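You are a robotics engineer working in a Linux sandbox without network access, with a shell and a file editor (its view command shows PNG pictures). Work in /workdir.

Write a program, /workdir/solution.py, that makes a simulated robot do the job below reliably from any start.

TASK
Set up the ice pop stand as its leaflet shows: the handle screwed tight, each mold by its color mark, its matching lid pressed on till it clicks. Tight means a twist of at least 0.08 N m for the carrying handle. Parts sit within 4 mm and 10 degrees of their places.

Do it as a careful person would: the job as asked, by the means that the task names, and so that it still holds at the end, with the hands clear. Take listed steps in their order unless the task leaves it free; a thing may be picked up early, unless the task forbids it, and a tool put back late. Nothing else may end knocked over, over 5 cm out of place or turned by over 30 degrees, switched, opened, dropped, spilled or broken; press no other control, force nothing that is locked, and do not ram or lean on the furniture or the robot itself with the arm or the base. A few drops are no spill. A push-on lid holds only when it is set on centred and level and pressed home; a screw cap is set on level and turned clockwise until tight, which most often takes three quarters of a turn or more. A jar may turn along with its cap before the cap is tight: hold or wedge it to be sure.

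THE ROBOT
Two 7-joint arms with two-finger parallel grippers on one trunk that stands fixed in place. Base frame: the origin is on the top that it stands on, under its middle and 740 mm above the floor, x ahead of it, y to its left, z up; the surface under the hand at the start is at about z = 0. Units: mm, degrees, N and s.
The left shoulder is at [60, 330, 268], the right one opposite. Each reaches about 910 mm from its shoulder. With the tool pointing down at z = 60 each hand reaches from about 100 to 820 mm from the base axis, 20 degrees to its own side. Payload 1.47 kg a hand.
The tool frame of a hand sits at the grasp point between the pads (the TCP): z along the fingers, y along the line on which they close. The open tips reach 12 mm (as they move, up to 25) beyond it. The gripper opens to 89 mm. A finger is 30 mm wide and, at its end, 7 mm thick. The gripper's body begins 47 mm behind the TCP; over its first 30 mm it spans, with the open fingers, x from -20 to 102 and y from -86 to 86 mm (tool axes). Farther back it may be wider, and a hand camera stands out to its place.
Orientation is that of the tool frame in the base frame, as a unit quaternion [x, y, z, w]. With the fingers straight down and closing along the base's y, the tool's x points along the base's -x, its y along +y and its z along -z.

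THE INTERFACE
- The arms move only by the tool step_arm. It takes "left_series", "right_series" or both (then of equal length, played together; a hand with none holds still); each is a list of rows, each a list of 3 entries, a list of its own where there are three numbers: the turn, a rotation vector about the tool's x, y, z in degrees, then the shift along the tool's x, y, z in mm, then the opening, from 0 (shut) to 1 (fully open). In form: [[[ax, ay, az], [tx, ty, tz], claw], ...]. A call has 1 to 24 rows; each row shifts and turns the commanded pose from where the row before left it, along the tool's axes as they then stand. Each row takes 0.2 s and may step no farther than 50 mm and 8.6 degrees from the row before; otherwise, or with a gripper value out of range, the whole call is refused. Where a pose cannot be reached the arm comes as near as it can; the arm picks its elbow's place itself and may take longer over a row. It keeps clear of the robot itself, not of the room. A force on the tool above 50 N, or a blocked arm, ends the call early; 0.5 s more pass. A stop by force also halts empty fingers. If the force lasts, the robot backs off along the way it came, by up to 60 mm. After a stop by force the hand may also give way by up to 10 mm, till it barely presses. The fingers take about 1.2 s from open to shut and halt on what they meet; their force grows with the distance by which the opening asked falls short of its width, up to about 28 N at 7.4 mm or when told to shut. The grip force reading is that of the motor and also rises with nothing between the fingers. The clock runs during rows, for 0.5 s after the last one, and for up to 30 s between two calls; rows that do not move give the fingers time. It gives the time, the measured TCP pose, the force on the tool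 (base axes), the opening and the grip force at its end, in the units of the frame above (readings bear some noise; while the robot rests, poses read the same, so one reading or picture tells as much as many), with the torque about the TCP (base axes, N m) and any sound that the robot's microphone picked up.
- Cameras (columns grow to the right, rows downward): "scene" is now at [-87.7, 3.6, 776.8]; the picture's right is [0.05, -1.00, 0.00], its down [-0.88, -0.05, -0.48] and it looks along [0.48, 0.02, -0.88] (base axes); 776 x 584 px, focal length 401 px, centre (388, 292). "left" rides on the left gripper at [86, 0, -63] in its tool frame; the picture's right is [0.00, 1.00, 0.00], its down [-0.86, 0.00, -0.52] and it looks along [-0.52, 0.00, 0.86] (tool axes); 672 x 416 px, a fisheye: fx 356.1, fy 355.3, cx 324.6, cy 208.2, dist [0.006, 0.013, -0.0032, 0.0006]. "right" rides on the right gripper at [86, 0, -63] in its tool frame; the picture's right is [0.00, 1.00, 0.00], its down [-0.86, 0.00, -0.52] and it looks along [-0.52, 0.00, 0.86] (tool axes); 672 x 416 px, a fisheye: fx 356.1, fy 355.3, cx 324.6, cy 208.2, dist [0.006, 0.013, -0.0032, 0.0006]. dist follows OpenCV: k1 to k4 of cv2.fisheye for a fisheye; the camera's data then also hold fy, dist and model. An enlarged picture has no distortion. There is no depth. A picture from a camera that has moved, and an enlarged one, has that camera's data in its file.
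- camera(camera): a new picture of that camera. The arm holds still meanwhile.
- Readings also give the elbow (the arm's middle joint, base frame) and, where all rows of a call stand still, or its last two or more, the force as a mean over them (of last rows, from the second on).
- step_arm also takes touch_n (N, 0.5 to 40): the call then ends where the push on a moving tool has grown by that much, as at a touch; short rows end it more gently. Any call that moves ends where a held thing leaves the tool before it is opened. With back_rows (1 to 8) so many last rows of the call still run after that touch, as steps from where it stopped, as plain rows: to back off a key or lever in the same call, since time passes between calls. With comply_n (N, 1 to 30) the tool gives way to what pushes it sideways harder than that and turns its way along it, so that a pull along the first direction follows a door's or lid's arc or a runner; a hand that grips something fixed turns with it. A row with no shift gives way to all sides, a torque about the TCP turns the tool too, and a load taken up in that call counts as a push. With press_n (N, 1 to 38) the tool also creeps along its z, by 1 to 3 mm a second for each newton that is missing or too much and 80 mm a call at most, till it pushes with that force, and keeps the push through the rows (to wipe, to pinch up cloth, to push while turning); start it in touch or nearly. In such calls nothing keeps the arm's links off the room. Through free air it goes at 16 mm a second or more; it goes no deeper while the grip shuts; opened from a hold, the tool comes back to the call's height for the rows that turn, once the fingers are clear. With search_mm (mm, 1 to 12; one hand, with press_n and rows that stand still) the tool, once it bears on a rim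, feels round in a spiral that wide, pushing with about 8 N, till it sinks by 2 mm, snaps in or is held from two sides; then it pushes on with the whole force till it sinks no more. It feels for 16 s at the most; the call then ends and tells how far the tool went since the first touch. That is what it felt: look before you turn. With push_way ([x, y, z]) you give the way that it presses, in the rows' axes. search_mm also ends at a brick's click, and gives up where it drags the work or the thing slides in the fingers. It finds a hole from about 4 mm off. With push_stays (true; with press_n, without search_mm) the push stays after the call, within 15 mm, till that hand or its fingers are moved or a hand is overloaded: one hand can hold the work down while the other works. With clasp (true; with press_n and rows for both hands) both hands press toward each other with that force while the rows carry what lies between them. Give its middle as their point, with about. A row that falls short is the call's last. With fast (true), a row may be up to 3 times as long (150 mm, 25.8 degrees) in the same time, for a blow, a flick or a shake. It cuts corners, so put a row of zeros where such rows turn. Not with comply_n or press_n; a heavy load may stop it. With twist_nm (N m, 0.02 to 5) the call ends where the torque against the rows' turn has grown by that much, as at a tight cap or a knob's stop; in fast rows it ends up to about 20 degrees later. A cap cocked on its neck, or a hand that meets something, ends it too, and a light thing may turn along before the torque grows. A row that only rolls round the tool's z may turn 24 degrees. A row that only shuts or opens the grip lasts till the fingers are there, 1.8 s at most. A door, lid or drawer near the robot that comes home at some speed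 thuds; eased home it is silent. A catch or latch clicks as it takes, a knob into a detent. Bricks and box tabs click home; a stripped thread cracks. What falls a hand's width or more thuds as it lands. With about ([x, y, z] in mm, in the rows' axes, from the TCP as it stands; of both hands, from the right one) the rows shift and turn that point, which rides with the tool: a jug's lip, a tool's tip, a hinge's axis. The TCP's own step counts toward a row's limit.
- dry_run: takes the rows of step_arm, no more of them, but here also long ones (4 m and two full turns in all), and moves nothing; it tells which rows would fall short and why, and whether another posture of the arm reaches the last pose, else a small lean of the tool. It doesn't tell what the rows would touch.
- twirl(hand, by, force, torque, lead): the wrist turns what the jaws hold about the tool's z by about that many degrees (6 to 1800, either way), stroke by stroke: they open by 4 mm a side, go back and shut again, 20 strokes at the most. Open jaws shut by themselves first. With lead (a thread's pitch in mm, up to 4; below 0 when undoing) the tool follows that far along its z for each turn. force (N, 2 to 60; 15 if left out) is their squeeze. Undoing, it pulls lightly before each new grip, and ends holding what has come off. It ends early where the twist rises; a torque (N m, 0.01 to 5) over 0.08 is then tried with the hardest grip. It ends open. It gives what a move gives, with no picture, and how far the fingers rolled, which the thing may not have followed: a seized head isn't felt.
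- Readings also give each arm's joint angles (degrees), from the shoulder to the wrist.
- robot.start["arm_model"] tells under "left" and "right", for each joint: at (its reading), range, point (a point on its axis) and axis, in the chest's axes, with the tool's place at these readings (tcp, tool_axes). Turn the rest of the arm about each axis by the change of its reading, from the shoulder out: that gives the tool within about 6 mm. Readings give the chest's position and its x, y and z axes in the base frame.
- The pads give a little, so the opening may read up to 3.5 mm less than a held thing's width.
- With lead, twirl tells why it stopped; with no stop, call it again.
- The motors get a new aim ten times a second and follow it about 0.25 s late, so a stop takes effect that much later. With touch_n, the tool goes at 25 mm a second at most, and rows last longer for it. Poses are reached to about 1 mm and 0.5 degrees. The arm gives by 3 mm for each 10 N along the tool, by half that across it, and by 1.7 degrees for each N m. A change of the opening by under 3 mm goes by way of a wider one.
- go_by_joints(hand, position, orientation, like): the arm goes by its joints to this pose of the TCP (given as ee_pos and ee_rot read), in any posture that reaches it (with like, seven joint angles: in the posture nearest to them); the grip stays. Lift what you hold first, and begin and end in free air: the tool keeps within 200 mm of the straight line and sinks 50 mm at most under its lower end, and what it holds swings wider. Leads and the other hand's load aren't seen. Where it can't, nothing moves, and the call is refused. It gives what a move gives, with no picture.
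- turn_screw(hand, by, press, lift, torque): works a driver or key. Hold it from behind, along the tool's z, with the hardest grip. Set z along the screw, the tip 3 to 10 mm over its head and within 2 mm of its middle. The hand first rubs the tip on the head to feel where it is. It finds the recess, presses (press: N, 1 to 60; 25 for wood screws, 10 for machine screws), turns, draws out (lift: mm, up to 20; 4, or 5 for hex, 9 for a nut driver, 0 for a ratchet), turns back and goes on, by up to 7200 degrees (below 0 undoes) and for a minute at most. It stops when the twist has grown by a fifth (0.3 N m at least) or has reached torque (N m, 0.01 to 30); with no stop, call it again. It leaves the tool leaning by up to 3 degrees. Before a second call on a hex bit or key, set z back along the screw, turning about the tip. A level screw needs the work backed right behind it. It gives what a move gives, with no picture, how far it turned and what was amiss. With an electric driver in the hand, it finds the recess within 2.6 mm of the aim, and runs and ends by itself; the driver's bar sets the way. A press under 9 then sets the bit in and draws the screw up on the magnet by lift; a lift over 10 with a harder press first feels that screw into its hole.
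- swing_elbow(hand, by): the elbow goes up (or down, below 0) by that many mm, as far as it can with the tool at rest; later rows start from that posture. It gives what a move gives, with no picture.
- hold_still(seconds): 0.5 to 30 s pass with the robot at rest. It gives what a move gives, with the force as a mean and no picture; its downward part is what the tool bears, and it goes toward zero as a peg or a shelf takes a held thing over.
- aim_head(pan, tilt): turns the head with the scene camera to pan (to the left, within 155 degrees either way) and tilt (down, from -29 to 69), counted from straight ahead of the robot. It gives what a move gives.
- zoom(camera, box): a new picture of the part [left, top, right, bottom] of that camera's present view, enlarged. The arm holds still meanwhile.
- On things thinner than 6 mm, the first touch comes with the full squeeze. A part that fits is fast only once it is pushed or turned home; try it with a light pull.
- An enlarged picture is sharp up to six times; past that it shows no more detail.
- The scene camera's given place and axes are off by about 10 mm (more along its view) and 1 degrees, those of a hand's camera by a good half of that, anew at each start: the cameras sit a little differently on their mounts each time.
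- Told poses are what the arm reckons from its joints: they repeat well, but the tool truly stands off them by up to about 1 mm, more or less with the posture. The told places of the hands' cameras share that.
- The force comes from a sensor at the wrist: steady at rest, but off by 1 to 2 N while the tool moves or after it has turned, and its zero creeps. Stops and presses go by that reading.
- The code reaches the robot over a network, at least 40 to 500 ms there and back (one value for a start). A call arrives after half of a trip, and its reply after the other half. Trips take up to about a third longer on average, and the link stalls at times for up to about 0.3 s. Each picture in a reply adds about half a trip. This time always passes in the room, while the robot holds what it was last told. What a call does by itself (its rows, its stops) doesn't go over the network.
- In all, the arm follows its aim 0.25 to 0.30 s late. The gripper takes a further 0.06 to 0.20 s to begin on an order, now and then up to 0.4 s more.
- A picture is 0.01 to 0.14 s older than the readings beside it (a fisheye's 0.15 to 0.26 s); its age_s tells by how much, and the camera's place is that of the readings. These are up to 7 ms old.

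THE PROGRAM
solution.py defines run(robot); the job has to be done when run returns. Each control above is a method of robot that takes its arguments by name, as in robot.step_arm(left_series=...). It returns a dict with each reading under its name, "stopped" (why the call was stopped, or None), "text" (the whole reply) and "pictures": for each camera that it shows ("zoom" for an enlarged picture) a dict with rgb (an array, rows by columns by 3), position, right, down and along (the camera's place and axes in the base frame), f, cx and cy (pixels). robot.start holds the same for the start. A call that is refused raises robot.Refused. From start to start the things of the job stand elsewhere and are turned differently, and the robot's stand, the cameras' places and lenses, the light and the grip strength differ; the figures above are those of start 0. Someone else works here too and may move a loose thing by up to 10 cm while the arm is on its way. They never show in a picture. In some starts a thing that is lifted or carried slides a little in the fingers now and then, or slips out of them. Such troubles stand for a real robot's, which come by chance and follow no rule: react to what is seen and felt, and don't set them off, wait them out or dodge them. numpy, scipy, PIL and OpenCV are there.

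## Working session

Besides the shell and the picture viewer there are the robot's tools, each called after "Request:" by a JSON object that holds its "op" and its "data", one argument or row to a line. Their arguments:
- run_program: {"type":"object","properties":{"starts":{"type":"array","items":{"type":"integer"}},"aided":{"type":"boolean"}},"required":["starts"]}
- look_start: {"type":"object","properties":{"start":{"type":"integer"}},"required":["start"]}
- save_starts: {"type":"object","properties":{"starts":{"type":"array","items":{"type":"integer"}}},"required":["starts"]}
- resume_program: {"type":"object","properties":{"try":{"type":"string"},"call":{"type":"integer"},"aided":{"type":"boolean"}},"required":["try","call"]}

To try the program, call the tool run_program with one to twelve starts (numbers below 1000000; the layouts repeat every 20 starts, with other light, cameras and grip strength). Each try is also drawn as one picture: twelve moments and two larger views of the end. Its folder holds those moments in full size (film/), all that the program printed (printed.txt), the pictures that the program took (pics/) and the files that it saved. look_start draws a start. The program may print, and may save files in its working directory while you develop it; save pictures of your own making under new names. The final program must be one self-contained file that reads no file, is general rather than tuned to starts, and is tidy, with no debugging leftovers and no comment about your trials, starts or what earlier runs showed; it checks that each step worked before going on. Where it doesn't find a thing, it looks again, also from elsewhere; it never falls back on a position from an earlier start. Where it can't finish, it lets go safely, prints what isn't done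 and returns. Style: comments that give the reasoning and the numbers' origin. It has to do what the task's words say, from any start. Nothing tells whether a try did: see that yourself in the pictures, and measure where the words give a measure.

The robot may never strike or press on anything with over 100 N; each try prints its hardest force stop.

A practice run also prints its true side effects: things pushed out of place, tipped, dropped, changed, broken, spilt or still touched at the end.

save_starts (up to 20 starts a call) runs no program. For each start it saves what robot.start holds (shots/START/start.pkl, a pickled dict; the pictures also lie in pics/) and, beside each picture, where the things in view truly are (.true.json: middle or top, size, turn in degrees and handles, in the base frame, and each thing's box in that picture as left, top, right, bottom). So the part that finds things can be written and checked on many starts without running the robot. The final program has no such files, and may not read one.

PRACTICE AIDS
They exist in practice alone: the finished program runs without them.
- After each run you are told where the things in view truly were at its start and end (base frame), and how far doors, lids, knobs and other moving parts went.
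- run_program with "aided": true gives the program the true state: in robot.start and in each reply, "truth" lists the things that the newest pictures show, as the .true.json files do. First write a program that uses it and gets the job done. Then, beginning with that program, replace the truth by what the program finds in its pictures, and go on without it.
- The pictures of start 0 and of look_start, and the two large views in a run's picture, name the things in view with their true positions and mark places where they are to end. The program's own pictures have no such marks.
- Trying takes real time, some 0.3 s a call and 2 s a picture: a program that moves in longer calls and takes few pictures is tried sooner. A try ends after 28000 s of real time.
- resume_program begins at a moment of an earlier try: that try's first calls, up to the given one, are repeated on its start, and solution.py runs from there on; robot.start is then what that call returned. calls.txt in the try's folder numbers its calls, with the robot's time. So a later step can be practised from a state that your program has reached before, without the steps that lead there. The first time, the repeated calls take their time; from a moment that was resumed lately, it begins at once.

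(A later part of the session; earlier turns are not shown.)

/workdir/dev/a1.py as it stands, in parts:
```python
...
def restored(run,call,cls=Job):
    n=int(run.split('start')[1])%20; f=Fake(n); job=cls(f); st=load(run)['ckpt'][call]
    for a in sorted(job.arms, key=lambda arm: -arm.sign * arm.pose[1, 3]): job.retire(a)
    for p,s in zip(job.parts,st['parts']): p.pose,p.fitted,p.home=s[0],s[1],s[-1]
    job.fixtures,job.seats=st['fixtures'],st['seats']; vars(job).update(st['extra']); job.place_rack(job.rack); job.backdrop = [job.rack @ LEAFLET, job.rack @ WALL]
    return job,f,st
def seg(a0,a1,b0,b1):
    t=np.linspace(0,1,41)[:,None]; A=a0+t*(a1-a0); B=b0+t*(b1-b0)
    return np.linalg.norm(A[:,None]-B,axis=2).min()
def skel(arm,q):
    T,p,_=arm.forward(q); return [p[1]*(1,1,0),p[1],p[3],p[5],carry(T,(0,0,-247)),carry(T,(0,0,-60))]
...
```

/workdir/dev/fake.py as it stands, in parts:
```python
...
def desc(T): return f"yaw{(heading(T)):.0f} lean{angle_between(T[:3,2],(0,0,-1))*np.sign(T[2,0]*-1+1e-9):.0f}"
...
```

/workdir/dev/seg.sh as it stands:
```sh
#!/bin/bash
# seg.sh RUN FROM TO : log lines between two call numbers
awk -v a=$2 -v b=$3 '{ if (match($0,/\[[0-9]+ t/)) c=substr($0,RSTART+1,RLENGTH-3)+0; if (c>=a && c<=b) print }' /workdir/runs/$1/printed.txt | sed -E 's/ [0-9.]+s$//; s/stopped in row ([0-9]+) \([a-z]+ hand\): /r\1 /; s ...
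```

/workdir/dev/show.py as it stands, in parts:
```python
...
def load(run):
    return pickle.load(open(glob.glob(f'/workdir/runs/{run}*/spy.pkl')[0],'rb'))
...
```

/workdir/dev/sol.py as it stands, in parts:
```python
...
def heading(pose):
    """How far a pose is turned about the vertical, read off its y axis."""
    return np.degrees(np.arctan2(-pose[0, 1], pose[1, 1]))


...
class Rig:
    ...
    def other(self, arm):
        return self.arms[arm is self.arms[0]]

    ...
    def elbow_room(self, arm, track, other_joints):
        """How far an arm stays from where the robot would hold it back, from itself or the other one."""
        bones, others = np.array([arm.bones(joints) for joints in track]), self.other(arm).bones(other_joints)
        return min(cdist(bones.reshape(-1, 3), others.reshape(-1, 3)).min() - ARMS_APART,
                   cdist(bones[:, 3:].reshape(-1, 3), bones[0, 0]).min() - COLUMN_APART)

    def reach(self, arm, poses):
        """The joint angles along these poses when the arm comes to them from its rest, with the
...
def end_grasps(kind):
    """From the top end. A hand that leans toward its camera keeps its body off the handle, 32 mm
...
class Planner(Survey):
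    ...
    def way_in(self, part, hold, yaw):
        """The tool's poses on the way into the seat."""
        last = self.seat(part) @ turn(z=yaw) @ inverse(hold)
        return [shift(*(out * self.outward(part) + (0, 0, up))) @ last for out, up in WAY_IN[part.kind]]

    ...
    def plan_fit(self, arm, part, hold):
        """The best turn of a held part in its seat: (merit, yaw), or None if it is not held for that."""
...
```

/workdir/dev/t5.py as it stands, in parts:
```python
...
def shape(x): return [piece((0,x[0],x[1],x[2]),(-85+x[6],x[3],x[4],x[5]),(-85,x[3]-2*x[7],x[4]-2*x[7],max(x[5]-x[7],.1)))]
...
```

```bash
cd /workdir; bash dev/seg.sh 022_start127 435 466 | grep -v "^ fit" ; echo; bash dev/seg.sh 022_start127 560 574 | grep -v "^ fit"; bash dev/seg.sh 022_start127 677 680 | grep -v "^ fit"; sed -n 1,3p runs/022_start127/calls.txt
```

```text
[435 t1322] hand_over left
 [450 t1363] step_arm right [179.1 159.1 220. ] F[ 0.7 0.9 -1.3] w45.6 right hand out of reach, approached as far as the arm can: row 10 (row 10: the arm would meet the o
 [451 t1364] step_arm right [179.3 159.1 220.5] F[ 0.5 1. -1.2] w45.6 right hand out of reach, approached as far as the arm can: row 1 (row 1: the arm would meet the othe
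Trouble: the right arm fell short: None.
[451 t1364] look_round
 [457 t1382] step_arm right [174.7 158.4 221.3] F[ 0.6 0.8 -1.3] w45.6 right hand out of reach, approached as far as the arm can: row 16 (row 16: the arm would meet the o
 [458 t1383] step_arm right [175. 157.9 225.6] F[ 0.5 0.9 -1.6] w45.6 right hand out of reach, approached as far as the arm can: row 1 (row 1: the arm would meet the othe
Trouble: the right arm fell short: None.
[458 t1383] look_round
 [464 t1400] step_arm right [174. 159.1 219.9] F[ 0.8 0.9 -1.2] w45.6 right hand out of reach, approached as far as the arm can: row 16 (row 16: the arm would meet the ot
 [465 t1401] step_arm right [174.3 158.4 224.9] F[ 0.7 0.8 -1.2] w45.6 right hand out of reach, approached as far as the arm can: row 1 (row 1: the arm would meet the oth
Trouble: the right arm fell short: None.
[465 t1401] put_back right

 [573 t1689] step_arm right [178.5 161.4 220.8] F[-0.8 0.2 0.2] w45.6 right hand out of reach, approached as far as the arm can: row 10 (row 10: the arm would meet the ot
 [574 t1690] step_arm right [178.6 160.9 220.7] F[-0.7 0.4 0.5] w45.6 right hand out of reach, approached as far as the arm can: row 1 (row 1: the arm would meet the othe
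Trouble: the right arm fell short: None.
[574 t1690] put_back right
[677 t1943] hand_over left
Trouble: the right arm fell short: None.
[680 t1953] put_back left
1 1.2 s aim_head
2 1.5 s camera
3 2.6 s step_arm
```

```bash
cd /workdir; grep -n "fit.* mold yellow\|fit.* lid yellow" runs/022_start132/printed.txt | cut -c1-130 | sed -E 's/ +/ /g' | tail -22; bash dev/seg.sh 022_start132 562 600 | grep -v "^ fit"
```

```text
429: fit338 lid yellow v150(l1) s0.99 [379.1 83.5 79.4] h0 err[ 1.1 0.5 -0.6] tilt 0/0 0.2s
442: fit346 lid yellow v152(s1) s0.38 [237.8 -73.4 93.8] h2 err[-73.1 -3.6 14.1] tilt 13/0 0.1s
443: fit347 lid yellow v152(s1) s0.00 [381.2 82.5 82. ] h-1 err[71.1 -0.5 2. ] tilt 1/0 0.0s
444: fit348 lid yellow v152(s1) s1.00 [356.1 203.5 24.9] h17 err[ 1.8 1. -0.7] tilt 106/104 0.0s
445: fit349 lid yellow v152(s1) s0.41 [335.9 206.1 36.5] h-84 err[-1.6 5.9 5.6] tilt 71/104 0.0s
446: fit350 lid yellow v152(s1) s0.31 [337. 185.8 25. ] h-120 err[-4.7 -6.5 -4.6] tilt 80/104 0.0s
447: fit351 lid yellow v152(s1) s0.31 [382. 194.1 25. ] h24 err[28.1 -9.6 -0.7] tilt 105/104 0.0s
448: fit352 lid yellow v152(s1) s0.31 [378.6 226.9 24.9] h-159 err[40.7 30.1 -5.3] tilt 76/104 0.0s
449: fit353 lid yellow v152(s1) s0.28 [299.1 188.1 34.7] h105 err[-55.2 -13.4 3.4] tilt 69/104 0.0s
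451: fit354 lid yellow v155(l3) s0.87 [354.6 202.3 26.2] h17 err[ 0.3 -0.3 0.5] tilt 105/104 0.5s
452: fit355 lid yellow v155(l3) s0.87 [354.6 202.3 26.2] h17 err[ 0.3 -0.3 0.5] tilt 105/104 2.5s
453: fit356 lid yellow v155(l3) s0.33 [356.8 196.4 26.5] h18 err[19.1 -1. -3.7] tilt 76/104 0.4s
456: fit357 lid yellow v156(l1) s0.97 [354.2 202.1 25.8] h17 err[-0.1 -0.4 0.1] tilt 105/104 0.3s
457: fit358 lid yellow v157(l1) s0.95 [354.4 201.7 25.3] h17 err[ 0.1 -0.9 -0.4] tilt 105/104 0.2s
459: fit359 lid yellow v159(r2) s0.89 [330.3 249.5 198.2] h-89 err[ 0.2 -1.3 0.7] tilt 53/53 0.3s
462: fit361 lid yellow v160(r1) s0.78 [240.6 -73.6 207.7] h0 err[-0.4 -0.5 -0.3] tilt 1/1 0.1s
463: fit362 mold yellow v160(r1) s0.79 [234.7 -71.6 92.6] h0 err[0.6 0.3 0.1] tilt 0/0 0.0s
465: fit363 lid yellow v161(r1) s0.84 [234.1 -71.7 92.3] h-0 err[-0.1 0.3 0.3] tilt 1/0 0.1s
655: fit486 lid yellow v226(s1) s0.12 [235.1 -72.5 92.9] h-1 err[ -0.9 -64.5 0.9] tilt 0/0 0.2s
656: fit487 lid yellow v226(s1) s0.25 [227.6 -78.3 92.2] h8 err[57.6 -5.3 0.2] tilt 0/0 0.2s
657: fit488 lid yellow v228(r2) s0.11 [233.2 -73.8 92.9] h-0 err[63.1 -0.8 0.9] tilt 1/0 0.4s
658: fit489 lid yellow v228(r2) s0.20 [236. -60.4 91.9] h-9 err[ 0. -52.4 -0.1] tilt 0/0 0.6s
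[562 t1590] press_lid right 
 [565 t1600] step_arm right [235.4 -71.3 129.5] F[-0.4 -0.9 1. ] w22.1 r22 TOUCH heard: snap
[568 t1604] fetch blue lid
[569 t1604] pick blue lid right end 
 [575 t1618] step_arm right [377.4 -67.9 130. ] F[0.1 0.1 0.1] w35.9 r9 TOUCH 
Trouble: the fingers did not get the blue lid up.
[576 t1619] look_round
[578 t1624] fetch blue lid
[579 t1624] pick blue lid right end 
DROP blue lid from [308.6 -38.3 246.9]
 [589 t1642] step_arm right [240.5 -8. 263.5] F[ 0.1 -0.2 0.1] w30.9 heard: thud
Trouble: the blue lid slipped out of the right hand.
[592 t1647] look_round
[595 t1652] hunt blue lid
[596 t1652] locate blue lid 
```

```bash
cd /workdir; bash dev/seg.sh 022_start132 654 700 | grep -v "^ fit"; grep -E "^ *\[(450|457)" runs/022_start127/printed.txt | cut -c1-330; cd dev; python3 - <<'E'
from show import *
D=load('022_start132')
sc=[(i,d['call']) for i,d in enumerate(D['views']) if d['cam']=='scene' and d['call']>560]
print(sc)
for i,c in sc:
    print(c,[ (t['name'][:5],[round(x) for x in t['centre']]) for t in D['views'][i]['truth'] if t['name'] in('pop mold',)])
E
```

```text
 [655 t1826] step_arm left [239. -8.3 134.3] F[-0.4 0.2 1.1] w22.1 r22 TOUCH heard: snap
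[658 t1830] fetch pink lid
[659 t1830] pick pink lid left end 
[668 t1844] press_lid left 
 [671 t1855] step_arm left [237.7 59.8 128.2] F[-2. -0.1 1.3] w22.1 r22 TOUCH heard: snap
[674 t1858] fetch purple lid
[675 t1858] pick purple lid left end 
DROP purple lid from [166.6 -73.1 247.4]
 [685 t1879] step_arm left [165.3 -73.2 246.8] F[0.1 0.1 0. ] w30.9 heard: thud
Trouble: the purple lid slipped out of the left hand.
[688 t1883] look_round
[690 t1887] hunt purple lid
[691 t1887] locate purple lid 
[698 t1915] fetch purple lid
[699 t1915] pick purple lid right end 
   [450 t1363] step_arm right [179.1 159.1 220. ] F[ 0.7  0.9 -1.3] w45.6  right hand out of reach, approached as far as the arm can: row 10 (row 10: the arm would meet the other arm; short by 17.0 mm and 0.0 degrees)
   [457 t1382] step_arm right [174.7 158.4 221.3] F[ 0.6  0.8 -1.3] w45.6  right hand out of reach, approached as far as the arm can: row 16 (row 16: the arm would meet the other arm; short by 16.0 mm and 0.0 degrees)
[(164, 578), (167, 595), (168, 596), (174, 623), (190, 690), (191, 691), (201, 734), (202, 735), (214, 788), (215, 789), (225, 829), (226, 830)]
578 [('pop m', [172, -73, 50]), ('pop m', [234, -72, 50]), ('pop m', [171, 60, 50]), ('pop m', [235, -7, 50]), ('pop m', [172, -7, 50]), ('pop m', [235, 59, 50])]
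595 [('pop m', [171, -74, 50]), ('pop m', [234, -72, 50]), ('pop m', [171, 60, 50]), ('pop m', [236, -8, 50]), ('pop m', [172, -8, 50]), ('pop m', [235, 59, 50])]
596 [('pop m', [171, -74, 50]), ('pop m', [234, -72, 50]), ('pop m', [171, 60, 50]), ('pop m', [236, -8, 50]), ('pop m', [172, -8, 50]), ('pop m', [235, 59, 50])]
623 [('pop m', [171, -74, 50]), ('pop m', [267, -121, 44]), ('pop m', [171, 60, 50]), ('pop m', [236, -8, 50]), ('pop m', [172, -8, 50]), ('pop m', [235, 59, 50])]
690 [('pop m', [172, -73, 50]), ('pop m', [267, -121, 44]), ('pop m', [171, 60, 50]), ('pop m', [236, -8, 50]), ('pop m', [172, -8, 50]), ('pop m', [236, 59, 50])]
691 [('pop m', [172, -73, 50]), ('pop m', [267, -121, 44]), ('pop m', [171, 60, 50]), ('pop m', [236, -8, 50]), ('pop m', [172, -8, 50]), ('pop m', [236, 59, 50])]
734 [('pop m', [170, -73, 50]), ('pop m', [267, -122, 43]), ('pop m', [171, 60, 50]), ('pop m', [236, -8, 50]), ('pop m', [172, -8, 50]), ('pop m', [236, 59, 50])]
735 [('pop m', [170, -73, 50]), ('pop m', [267, -122, 43]), ('pop m', [171, 60, 50]), ('pop m', [236, -8, 50]), ('pop m', [172, -8, 50]), ('pop m', [236, 59, 50])]
788 [('pop m', [170, -73, 50]), ('pop m', [267, -122, 43]), ('pop m', [171, 60, 50]), ('pop m', [236, -8, 50]), ('pop m', [170, -8, 50]), ('pop m', [236, 59, 50])]
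789 [('pop m', [170, -73, 50]), ('pop m', [267, -122, 43]), ('pop m', [171, 60, 50]), ('pop m', [236, -8, 50]), ('pop m', [170, -8, 50]), ('pop m', [236, 59, 50])]
829 [('pop m', [170, -73, 50]), ('pop m', [267, -122, 43]), ('pop m', [171, 60, 50]), ('pop m', [236, -8, 50]), ('pop m', [170, -8, 50]), ('pop m', [236, 59, 50])]
830 [('pop m', [170, -73, 50]), ('pop m', [267, -122, 43]), ('pop m', [171, 60, 50]), ('pop m', [236, -8, 50]), ('pop m', [170, -8, 50]), ('pop m', [236, 59, 50])]
```

```bash
cd /workdir; bash dev/seg.sh 022_start132 596 624; cd dev; python3 show.py 022_start132 s560 v168 v169 v170 v172 v173 v174
```

```text
[596 t1652] locate blue lid 
 fit389 lid blue v171(r3) s0.76 [204.7 -58.5 64.6] h-18 err[ 0.2 -0.5 1.9] tilt 112/111
 fit390 lid blue v171(r3) s0.76 [204.7 -58.4 64.6] h-18 err[ 0.3 -0.4 1.9] tilt 112/111
 fit391 lid blue v171(r3) s0.36 [209.9 -46.2 47.4] h-15 err[ 10.5 27.7 -21.9] tilt 68/111
 fit392 lid blue v171(r3) s0.76 [204.7 -58.4 64.6] h-18 err[ 0.2 -0.4 2. ] tilt 112/111
 fit393 lid blue v171(r3) s0.35 [209.9 -46.2 47.4] h-15 err[ 10.5 27.8 -21.9] tilt 68/111
[604 t1674] fetch blue lid
[605 t1674] pick blue lid right rough 
 fit394 lid blue v172(r1) s0.95 [204.9 -59.2 64.3] h-18 err[ 0.5 -1.2 1.6] tilt 112/111
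 fit395 lid blue v173(r1) s0.99 [205.1 -58.4 63.8] h-17 err[ 0.8 -0.5 1.2] tilt 112/111
[615 t1720] put_back right
Trouble: the blue lid had to be moved into the open first.
[621 t1738] look_round
 fit396 rack any v174(s1) s0.66 [203.4 -8.5 37.1] h-0 
 fit397 rack any v174(s1) s0.78 [345.6 6.4 80.3] h-0 
 fit398 lid pink v174(s1) s0.88 [311.2 6.8 80. ] h0 err[ 1.3 -0.2 -0. ] tilt 0/0
 fit399 lid purple v174(s1) s0.88 [378.7 6.9 80.4] h-0 err[ 0.8 -0.1 0.4] tilt 1/0
 fit400 lid black v174(s1) s0.90 [310.2 -69.5 79.9] h-2 err[ 1.3 -1.5 -0.1] tilt 0/0
 fit401 lid green v174(s1) s0.90 [310.3 82.9 80.3] h-0 err[ 0.3 -0.1 0.3] tilt 0/0
[623 t1741] hunt blue lid
[623 t1741] locate blue lid 
 fit402 lid blue v177(r3) s0.00 [ 277.9 -202.6 20.2] h135 err[45.1 13.2 -5.8] tilt 103/104
 fit403 lid blue v177(r3) s0.17 [ 268.6 -213.5 74.1] h133 err[35.7 2. 46.3] tilt 91/104
 fit404 lid blue v177(r3) s0.14 [ 289.4 -237.4 73.8] h135 err[44.1 -9. 45.6] tilt 89/104
 fit405 lid blue v177(r3) s0.84 [ 232.6 -217. 26.1] h140 err[ 0.3 -0.6 0.5] tilt 105/104
 fit406 lid blue v177(r3) s0.27 [ 225.8 -218.9 26.5] h140 err[-19.8 8.8 -3.8] tilt 76/104
```

View /workdir/pics/a.png

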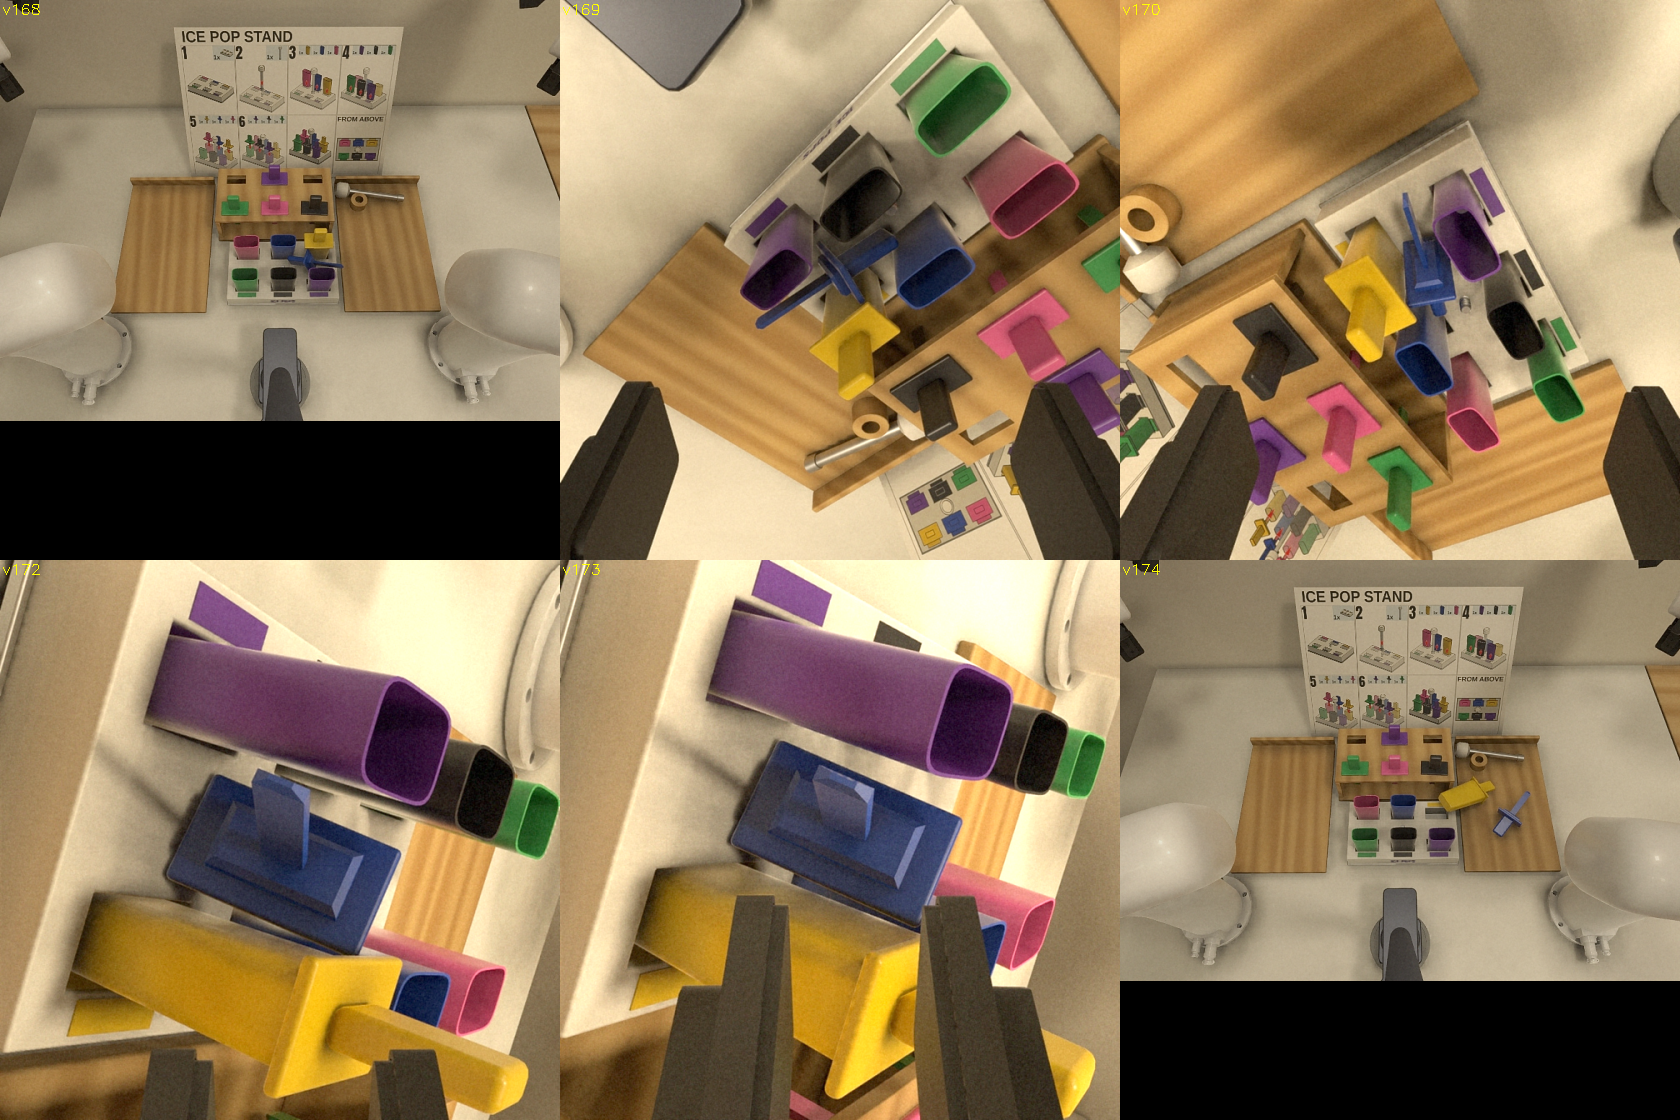

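```bash
cd /workdir/dev; cat a2.py | head -50; cat > h2.py <<'E'
from a1 import *
D=load('022_start127'); print([k for k in sorted(D['ckpt']) if 420<k<470])
job,f,st=restored('022_start127',451,FakeJob)
L,R=job.arms; print(L.rest_joints); print(np.array(skel(L,L.rest_joints)))
o,l,h=st['arms'][1]; part=job.parts[l]; print(part.name,job.stand.pose[:3,3],heading(job.stand.pose))
m,yaw=job.plan_fit(R,part,h); way=job.way_in(part,h,yaw)
for pose in [way[0],way[-1]]:
    q=job.reach(R,[pose])[-1]; a=skel(L,L.rest_joints); b=skel(R,q); print(pose[:3,3],desc(pose),q); print(np.array(b))
    print(np.array([[seg(a[i],a[i+1],b[j],b[j+1]) for j in range(5)] for i in range(5)]).round())
for arm in (L,R):
  for g in end_grasps('mold'):
    fit=job.plan_fit(arm,part,g.hold)
    if fit:
        way=job.way_in(part,g.hold,fit[1]); tr=job.reach(arm,way)
        print(arm.side,desc(way[0]),f'{fit[0]:.1f} cost {g.cost:.1f} elbow {job.elbow_room(arm,tr,job.other(arm).rest_joints):.0f}')
E
python3 h2.py
```

```text
from a1 import *
import re
out=pickle.load(open('/workdir/runs/018_start7/dry.pkl','rb'))
f=Fake(7); job=Job(f)
for a in sorted(job.arms, key=lambda arm: -arm.sign * arm.pose[1, 3]): job.retire(a)
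for side,extra,a,b,text in out:
    arm=job.arms[side=='right']; o=job.other(arm)
    m=re.findall(r'row (\d): ([^;]*); short by ([\d.]+) mm',text)
    if not m: print(side,a[:3,3],b[:3,3],text[:100]); continue
    row,why,sh=m[0]
    if row!='5': print(side,a[:3,3],'early',m[0]); continue
    d=b[:3,3]-a[:3,3]; L=np.linalg.norm(d); p=shift(*(d*(1-float(sh)/L)))@a
    tr=arm.follow(job.leg(arm.rest,a,extra),arm.rest_joints); tr=tr and arm.follow(stepped(a,[p],20),tr[-1],spare=0)
    if not tr: print('noik',why); continue
    A=skel(arm,tr[-1]); B=skel(o,o.joints)
    if 'other' in why: M=np.array([[seg(B[i],B[i+1],A[j],A[j+1]) for j in range(2,5)] for i in range(3)]); hb=gap(p@hand_boxes(44),[beam(B[0],B[1],1),beam(B[1],B[2],1)],300)
    elif abs(b[1,3])>100: M=np.array([[seg(A[i],A[i+1],A[j],A[j+1]) for j in range(3,5)] for i in range(2)]); hb=gap(p@hand_boxes(44),[beam(A[0],A[1],1),beam(A[1],A[2],1)],300)
    else: M=np.array([[seg(np.array([-16,0,0]),np.array([-16,0,800]),A[j],A[j+1]) for j in range(2,5)]]); hb=gap(p@hand_boxes(44),PILLAR,300)
    print(side[0],p[:3,3].round(),f"yaw{heading(p):.0f} lean{angle_between(p[:3,2],(0,0,-1)):.0f}",why[-16:],M.round().astype(int).tolist(),f'hand {hb:.0f} J4 {tr[-1][3]:.0f}')
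[426, 435, 451, 458]
[-14.93 -24.8    0.12 125.8    0.06  79.01 -59.86]
[[ 59.87 330.12   0.  ]
 [ 59.87 330.12 268.  ]
 [-12.8  310.56 556.01]
 [326.48 400.51 566.79]
 [399.95 419.99 567.  ]
 [399.95 419.99 380.  ]]
green mold [199.56 103.65  36.96] -8.27346790727974
[173.   174.19 195.26] yaw-8 lean3 [ 31.83  15.75  51.02 109.43 -17.46  61.51 -81.31]
[[  60.13 -329.88    0.  ]
 [  60.13 -329.88  268.  ]
 [ 133.19 -236.43  541.02]
 [ 160.     99.5   442.14]
 [ 159.67  175.52  441.89]
 [ 169.75  174.5   255.17]]
[[660. 627. 306. 253. 190.]
 [659. 566. 261. 201. 190.]
 [706. 566. 275. 211. 211.]
 [833. 666. 366. 307. 307.]
 [831. 709. 400. 343. 341.]]
[176.95 173.61  98.26] yaw-8 lean3 [ 35.59  25.36  45.75 115.3  -28.01  49.6  -74.23]
[[  60.13 -329.88    0.  ]
 [  60.13 -329.88  268.  ]
 [ 167.18 -206.92  517.06]
 [ 173.28   99.54  345.64]
 [ 163.6   174.94  344.9 ]
 [ 173.69  173.92  158.17]]
[[660. 601. 268. 202. 189.]
 [659. 547. 261. 193. 189.]
 [706. 548. 330. 278. 278.]
 [833. 630. 404. 356. 356.]
 [831. 669. 394. 342. 342.]]
left yaw172 lean15 0.6 cost 0.2 elbow 59
left yaw172 lean15 0.6 cost 1.2 elbow 61
left yaw172 lean20 0.7 cost 1.5 elbow 73
left yaw172 lean20 0.7 cost 2.5 elbow 75
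left yaw-8 lean-15 6.4 cost 4.0 elbow 43
left yaw-8 lean-15 6.4 cost 5.0 elbow 46
left yaw-8 lean-22 6.3 cost 4.0 elbow 68
left yaw-8 lean-22 6.3 cost 5.0 elbow 70
left yaw172 lean15 0.6 cost 0.2 elbow 59
left yaw172 lean15 0.6 cost 1.2 elbow 61
left yaw172 lean20 0.7 cost 1.5 elbow 73
left yaw172 lean20 0.7 cost 2.5 elbow 75
left yaw-8 lean-15 6.4 cost 4.0 elbow 43
left yaw-8 lean-15 6.4 cost 5.0 elbow 46
left yaw-8 lean-22 6.3 cost 4.0 elbow 68
left yaw-8 lean-22 6.3 cost 5.0 elbow 70
right yaw172 lean15 0.6 cost 0.2 elbow 55
right yaw172 lean15 0.6 cost 1.2 elbow 55
right yaw172 lean20 0.7 cost 1.5 elbow 68
right yaw172 lean20 0.7 cost 2.5 elbow 68
right yaw172 lean8 0.5 cost 1.5 elbow 37
right yaw172 lean8 0.5 cost 2.5 elbow 37
right yaw-8 lean3 6.5 cost 2.8 elbow 11
right yaw-8 lean3 6.5 cost 3.8 elbow 11
right yaw-8 lean-15 6.4 cost 4.0 elbow 55
right yaw-8 lean-15 6.4 cost 5.0 elbow 55
right yaw-8 lean-22 6.3 cost 4.0 elbow 73
right yaw-8 lean-22 6.3 cost 5.0 elbow 73
right yaw172 lean15 0.6 cost 0.2 elbow 55
right yaw172 lean15 0.6 cost 1.2 elbow 55
right yaw172 lean20 0.7 cost 1.5 elbow 68
right yaw172 lean20 0.7 cost 2.5 elbow 68
right yaw172 lean8 0.5 cost 1.5 elbow 37
right yaw172 lean8 0.5 cost 2.5 elbow 37
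right yaw-8 lean3 6.5 cost 2.8 elbow 11
right yaw-8 lean3 6.5 cost 3.8 elbow 11
right yaw-8 lean-15 6.4 cost 4.0 elbow 55
right yaw-8 lean-15 6.4 cost 5.0 elbow 55
right yaw-8 lean-22 6.3 cost 4.0 elbow 73
right yaw-8 lean-22 6.3 cost 5.0 elbow 73
```

```bash
cd /workdir/dev; cat > h3.py <<'E'
import pickle,glob,numpy as np
for p in sorted(glob.glob('/workdir/runs/*/spy.pkl')):
    try: D=pickle.load(open(p,'rb'))
    except Exception as e: continue
    last={}; out=[]
    for d in D['views']:
        for t in d['truth'] or []:
            if t['name'] in('pop stand','lid rack') or 'rack' in t['name']:
                c=np.array(t['centre'][:2]+[t['yaw']])
                if t['name'] in last and np.abs(c-last[t['name']])[:2].max()>12: out.append((t['name'],d.get('call'),last[t['name']].round().tolist(),c.round().tolist()))
                last[t['name']]=c
    print(p.split('/')[-2],len(D['views']),out)
E
python3 h3.py | grep -v "\[\]$"; python3 h3.py | wc -l; python3 -c "
import json
for n in range(20):
    T=json.load(open(f'/workdir/shots/{n}/pics/000_scene.true.json'))['things']
    print(n,[(t['name'][:9],[round(x) for x in t['centre'][:2]],round(t['yaw'])) for t in T if t['name'] in ('pop stand','carrying handle') or 'rack' in t['name']])
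"
```

```text
022_start125 226 [('lid rack', 768, [349.0, 7.0, -90.0], [351.0, 38.0, -100.0]), ('lid rack', 796, [351.0, 38.0, -100.0], [351.0, 15.0, -98.0])]
022_start127 264 [('lid rack', 644, [399.0, 107.0, -90.0], [378.0, 108.0, -114.0]), ('lid rack', 671, [378.0, 108.0, -114.0], [385.0, 121.0, -120.0])]
022_start134 156 [('pop stand', 15, [234.0, 4.0, -146.0], [185.0, -12.0, -145.0])]
34
0 [('pop stand', [240, -3], -94), ('carrying ', [399, -214], 177), ('lid rack', [399, 7], -90)]
1 [('pop stand', [200, 13], 87), ('carrying ', [393, -188], -26)]
2 [('pop stand', [303, 43], -90), ('carrying ', [474, -166], 36), ('lid rack', [449, 57], -90)]
3 [('pop stand', [253, 43], -90), ('carrying ', [397, -130], -92)]
4 [('pop stand', [294, 1], 92), ('carrying ', [444, -217], 72), ('lid rack', [449, 7], -90)]
5 [('pop stand', [203, -7], -90), ('carrying ', [373, -150], -87)]
6 [('pop stand', [303, -7], -90), ('carrying ', [466, -192], 16), ('lid rack', [449, 7], -90)]
7 [('pop stand', [200, 103], -98), ('carrying ', [380, -125], -93), ('lid rack', [399, 107], -90)]
8 [('pop stand', [293, 6], -89), ('carrying ', [459, -168], -90)]
9 [('pop stand', [203, -7], -90), ('carrying ', [342, -213], -140), ('lid rack', [349, 7], -90)]
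10 [('pop stand', [303, -7], -90), ('carrying ', [445, -224], -74), ('lid rack', [449, 7], -90)]
11 [('pop stand', [303, -7], -90), ('carrying ', [461, -133], -139), ('lid rack', [449, 7], -90)]
12 [('pop stand', [203, -7], -90), ('carrying ', [365, -135], -40), ('lid rack', [349, 7], -90)]
13 [('pop stand', [303, -7], -90), ('carrying ', [456, -236], 178), ('lid rack', [449, 7], -90)]
14 [('pop stand', [234, 4], -146), ('carrying ', [437, -206], -52), ('lid rack', [449, 7], -90)]
15 [('pop stand', [203, -57], -90), ('carrying ', [319, -227], 58)]
16 [('pop stand', [298, 14], -91), ('carrying ', [444, -223], -91), ('lid rack', [449, 7], -90)]
17 [('pop stand', [290, -1], -94), ('carrying ', [448, -171], -89)]
18 [('pop stand', [303, -7], -90), ('carrying ', [452, -224], -113), ('lid rack', [449, 7], -90)]
19 [('pop stand', [303, -7], -90), ('carrying ', [419, -149], 180), ('lid rack', [449, 7], -90)]
```

```bash
cd /workdir; bash dev/seg.sh 022_start127 616 680 | cut -c1-140 | grep -v "fit.* lid \(pink\|purple\|black\|green\|yellow\)" | head -60; echo; bash dev/seg.sh 022_start125 735 800 | grep -v "^ fit" | cut -c1-140
```

```text
[616 t1780] locate blue lid 
 fit420 lid blue v166(l3) s0.15 [468.6 20.5 104.8] h-100 err[13.1 0.1 22.6] tilt 123/65
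 fit421 lid blue v166(l3) s0.21 [452.3 10.9 103.3] h-75 err[ -4.6 -10.1 17.4] tilt 97/65
 fit422 lid blue v166(l3) s0.18 [458.1 22.3 103.3] h-99 err[19. 2.8 15.5] tilt 85/65
 fit423 lid blue v166(l3) s0.94 [456.1 18.7 91.4] h-7 err[ 0.1 -0.1 0.5] tilt 65/65
 fit424 lid blue v166(l3) s0.33 [456.8 13.6 87.6] h-8 err[16.8 -7.6 4.6] tilt 116/65
[623 t1800] fetch blue lid
[624 t1800] pick blue lid left rough 
 fit425 lid blue v167(l1) s0.93 [456.6 18.8 91. ] h-7 err[ 0.5 -0. 0.2] tilt 65/65
 fit426 lid blue v168(l1) s0.98 [456.5 18.4 90.4] h-7 err[ 0.5 -0.4 -0.4] tilt 65/65
[634 t1844] put_back left
 [636 t1852] step_arm left [321.3 345.7 63.6] F[ 0. 0. -0.2] w21.9 r16 TOUCH 
Trouble: the blue lid had to be moved into the open first.
[638 t1855] look_round
 fit427 rack any v169(s1) s0.78 [199.8 103.2 36. ] h-8 
 fit428 rack any v169(s1) s0.06 [393.8 109.5 80.2] h1 
 fit429 rack any v169(s1) s0.35 [403. 107.4 80.1] h-32 
[641 t1860] hunt blue lid
[641 t1860] locate blue lid 
 fit438 lid blue v172(l3) s0.24 [302.8 327.6 39.8] h45 err[-7.6 -7.7 11.3] tilt 87/104
 fit439 lid blue v172(l3) s0.85 [310.5 334.8 25.7] h45 err[ 0.3 -0.3 -0. ] tilt 105/104
 fit440 lid blue v172(l3) s0.28 [306.9 339.2 28.4] h44 err[ 9.1 16.2 -2.2] tilt 74/104
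[648 t1880] fetch blue lid
[649 t1880] pick blue lid left side 
 fit441 lid blue v173(l1) s0.88 [310. 334.1 25.2] h45 err[-0.1 -1. -0.5] tilt 105/104
 fit442 lid blue v174(l1) s0.85 [309.9 334. 24.8] h45 err[-0.3 -1.1 -0.9] tilt 105/104
[657 t1898] hand_over left
 fit443 lid blue v176(r2) s0.96 [290.8 248.7 143.6] h-90 err[-0.2 -0.2 0.9] tilt 65/65
 [663 t1912] step_arm right [291.1 167.5 186.3] F[0. 0.6 0.3] w40.0 r3 TOUCH 
Trouble: the fingers did not get round the blue lid.
[664 t1914] look_round
 fit444 rack any v177(s1) s0.78 [199.8 103.1 36. ] h-8 
[667 t1921] hand_over left
 fit445 lid blue v179(r2) s0.89 [289.6 252.9 148.3] h-90 err[-0.4 -0.7 0.2] tilt 56/55
 [673 t1933] step_arm right [289.5 162.6 186.8] F[-0.1 -1.5 4.3] w40.0 r2 TOUCH 
Trouble: the fingers did not get round the blue lid.
[674 t1935] look_round
 fit446 rack any v180(s1) s0.77 [199.9 103. 35.9] h-8 
[677 t1943] hand_over left
Trouble: the right arm fell short: None.
[680 t1953] put_back left

[736 t2133] look_round
[739 t2140] hunt green lid
[740 t2140] locate green lid 
[747 t2156] fetch green lid
[748 t2156] pick green lid left rough 
[757 t2184] put_back left
 [760 t2195] step_arm left [278.5 229.2 55.4] F[ 0.3 0.2 -0.1] w51.9 r7 TOUCH 
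 [761 t2199] step_arm left [281.9 230.6 45.3] F[0.2 0.1 0.4] w51.9 r13 TOUCH 
Trouble: the green lid had to be moved into the open first.
[763 t2202] look_round
[765 t2205] hunt green lid
[765 t2205] locate green lid 
[772 t2219] fetch green lid
[773 t2219] pick green lid left side 
[781 t2238] hand_over left
[795 t2277] press_lid right 
 [798 t2288] step_arm right [171. 58.4 129.7] F[-0.1 -0.1 1.2] w22.0 r22 TOUCH heard: snap
```

```bash
cd /workdir; cd dev; python3 - <<'E'
from show import *
D=load('022_start125')
print([(i,d['call'],d['cam']) for i,d in enumerate(D['views']) if 736<d['call']<800])
E
python3 show.py 022_start127 s420 v164 v165 v168 v169 && cp ../pics/a.png ../pics/b1.png; bash seg.sh 022_start125 740 757 | cut -c1-120
```

```text
[(207, 739, 'scene'), (208, 740, 'scene'), (209, 743, 'left'), (210, 745, 'left'), (211, 747, 'left'), (212, 751, 'left'), (213, 753, 'left'), (214, 765, 'scene'), (215, 768, 'left'), (216, 770, 'left'), (217, 772, 'left'), (218, 776, 'left'), (219, 778, 'left'), (220, 785, 'left'), (221, 786, 'right'), (222, 796, 'right')]
[740 t2140] locate green lid 
 fit467 lid green v211(l3) s0.91 [283.1 75.1 90.6] h-175 err[ 0.1 -0.2 0.7] tilt 64/65
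 fit468 lid green v211(l3) s0.91 [283.1 75.1 90.6] h-175 err[ 0.2 -0.2 0.7] tilt 64/65
 fit469 lid green v211(l3) s0.35 [281.9 70.9 86.8] h-175 err[-16.8 -6.2 5.3] tilt 120/65
[747 t2156] fetch green lid
[748 t2156] pick green lid left rough 
 fit470 lid green v212(l1) s0.91 [283. 75. 90.4] h-175 err[ 0. -0.2 0.5] tilt 64/65
 fit471 lid green v213(l1) s0.88 [282.9 74.7 89.9] h-175 err[ 0. -0.5 -0.1] tilt 64/65
[757 t2184] put_back left
```

```bash
cd /workdir/dev; python3 show.py 022_start125 s420 v208 v210 v213 v214 && cp ../pics/a.png ../pics/b2.png;  python3 -c "
import cv2,numpy as np
ims=[cv2.imread(f'../pics/b{i}.png') for i in (1,2)]
w=max(i.shape[1] for i in ims)
cv2.imwrite('../pics/a.png',np.vstack([np.pad(i,((0,0),(0,w-i.shape[1]),(0,0))) for i in ims]))"
```

```text
(no output)
```

View /workdir/pics/a.png

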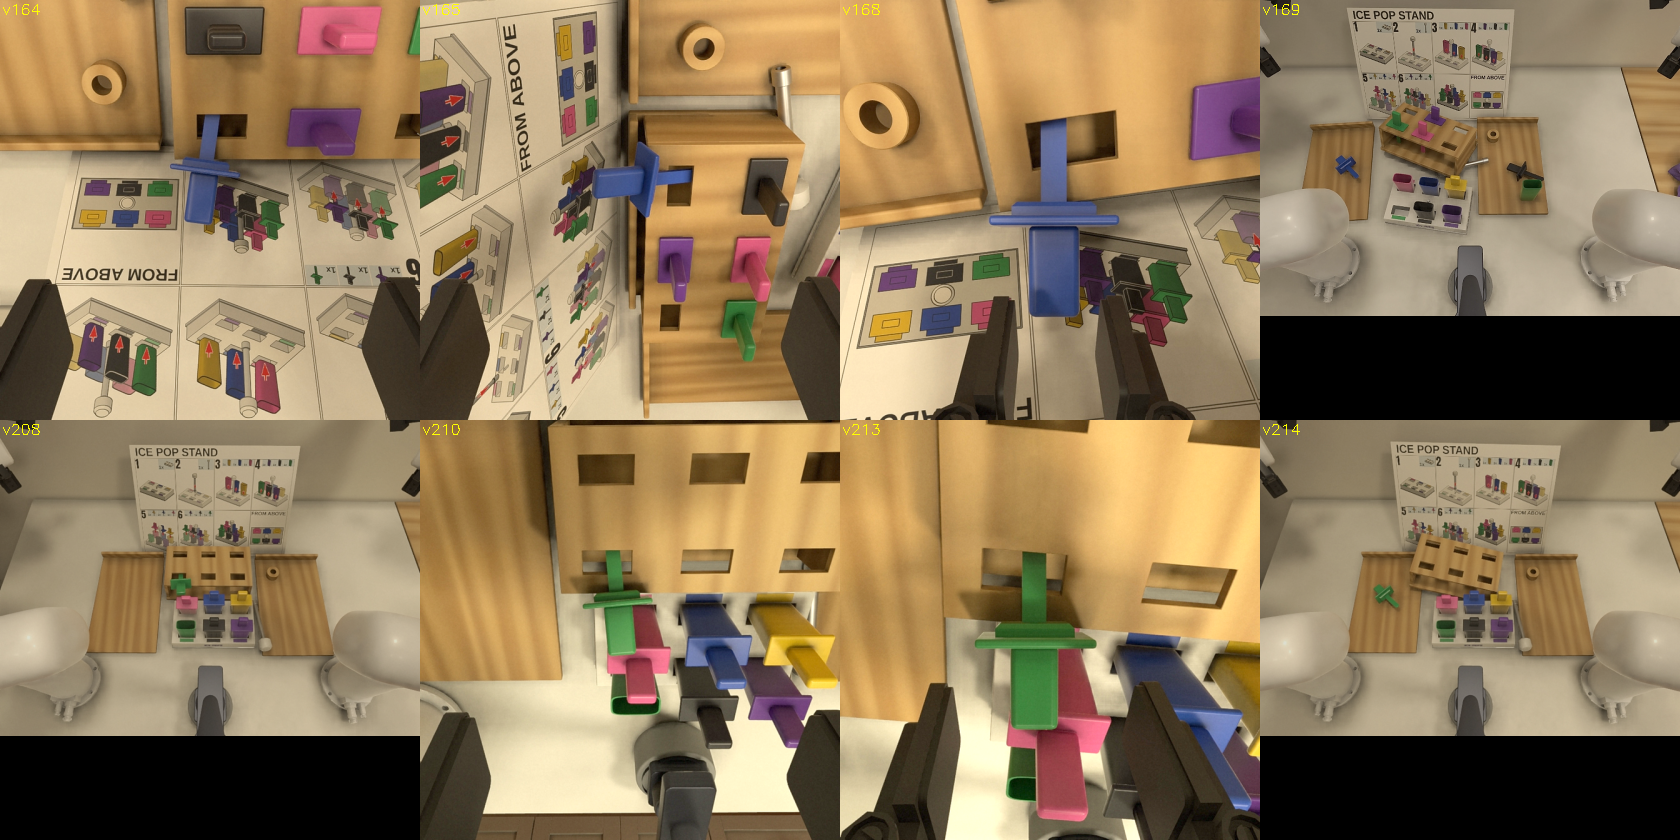

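```bash
cd /workdir; bash dev/seg.sh 022_start121 447 563 | grep -E "step_arm|drag|pick|mold black.*s0.[6-9]" | cut -c1-130 | uniq | awk '!s[substr($0,10,60)]++' | head -40; cd dev; python3 - <<'E'
from show import *
D=load('022_start121')
print([(i,d['call'],d['cam'][0]) for i,d in enumerate(D['views']) if 446<d['call']<546 or 648<d['call']<680])
E
```

```text
 fit381 mold black v134(l3) s0.60 [315.6 41.3 21.7] h-134 err[-7.5 0.9 1.5] tilt 87/87
 fit385 mold black v137(l3) s0.74 [322.5 38.9 21.5] h-131 err[-0.9 -1.3 1.1] tilt 87/87
[462 t1316] drag black mold left 
 [465 t1342] step_arm left [296.6 5.5 61.7] F[ 0.1 -0.1 0.1] w0.0 r19 TOUCH 
 fit402 mold black v141(r3) s0.65 [311.6 44.6 24.5] h63 err[-0.9 -1.7 0.2] tilt 79/82
[481 t1389] drag black mold left 
 [484 t1401] step_arm left [293.2 6.5 52.8] F[-0.1 0. 0.1] w0.0 r18 TOUCH 
 fit417 mold black v145(l3) s0.69 [317.1 75. 20.4] h68 err[-1.4 -1.5 1.1] tilt 86/85
 fit419 mold black v145(l3) s0.66 [316.9 74.9 21. ] h68 err[-1.4 -1.6 1. ] tilt 85/85
 [500 t1458] step_arm left [301.8 35.9 54.3] F[-0.2 -0.3 0.6] w0.0 r19 TOUCH 
 fit435 mold black v149(r3) s0.63 [311.7 75.4 19.1] h71 err[-0.7 -1.9 1.6] tilt 87/88
[514 t1504] drag black mold left 
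 [517 t1516] step_arm left [305.2 56.5 56.4] F[-0.2 -0.2 1.3] w0.0 r19 TOUCH 
 fit450 mold black v153(l3) s0.61 [274.7 8.1 12.5] h70 err[-1. 2.1 2.5] tilt 91/89
 fit451 mold black v153(l3) s0.86 [298.9 87.1 13.2] h76 err[-1.3 -0.2 1.6] tilt 89/89
[530 t1543] drag black mold left 
 [533 t1571] step_arm left [288.5 46. 46.2] F[0.4 0.2 1. ] w0.0 r18 TOUCH 
 fit469 mold black v157(l3) s0.89 [311.9 155.3 13. ] h88 err[-0.9 -1.2 1.1] tilt 89/89
 fit470 mold black v157(l3) s0.61 [310.4 71.4 6.8] h91 err[-1.4 -0.3 0.3] tilt 96/89
[546 t1599] pick black mold left rough 
 fit471 mold black v158(l1) s0.98 [312. 155.5 12.4] h88 err[-0.7 -1. 0.6] tilt 89/89
 [552 t1626] step_arm left [312.3 159.6 35.4] F[0.2 0.8 1.3] w52.9 r10 TOUCH 
 fit475 mold black v160(s1) s0.98 [312.2 155.7 12.1] h88 err[-0.2 -0.7 0.2] tilt 89/89
[557 t1630] drag black mold left 
 [560 t1643] step_arm left [309.7 113. 46.4] F[-0.5 -0.5 1.5] w0.0 r19 TOUCH 
[563 t1649] pick green mold left side 
[(131, 447, 's'), (132, 450, 'l'), (133, 452, 'l'), (134, 454, 'l'), (135, 457, 'l'), (136, 459, 'l'), (137, 461, 'l'), (138, 470, 's'), (139, 473, 'r'), (140, 475, 'r'), (141, 478, 'r'), (142, 488, 's'), (143, 491, 'l'), (144, 494, 'l'), (145, 496, 'l'), (146, 504, 's'), (147, 506, 'r'), (148, 508, 'r'), (149, 511, 'r'), (150, 521, 's'), (151, 524, 'l'), (152, 527, 'l'), (153, 529, 'l'), (154, 538, 's'), (155, 541, 'l'), (156, 543, 'l'), (157, 545, 'l'), (183, 649, 's'), (184, 650, 's'), (185, 651, 's'), (186, 654, 'l'), (187, 657, 'l'), (188, 660, 'l'), (189, 662, 'l'), (190, 664, 'l'), (191, 666, 'l'), (192, 669, 'l'), (193, 674, 'r'), (194, 676, 's'), (195, 678, 'l')]
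```

```bash
cd /workdir/dev; python3 show.py 022_start121 s420 v135 v139 v143 v151 v155 v158 v189 v190
```

```text
(no output)
```

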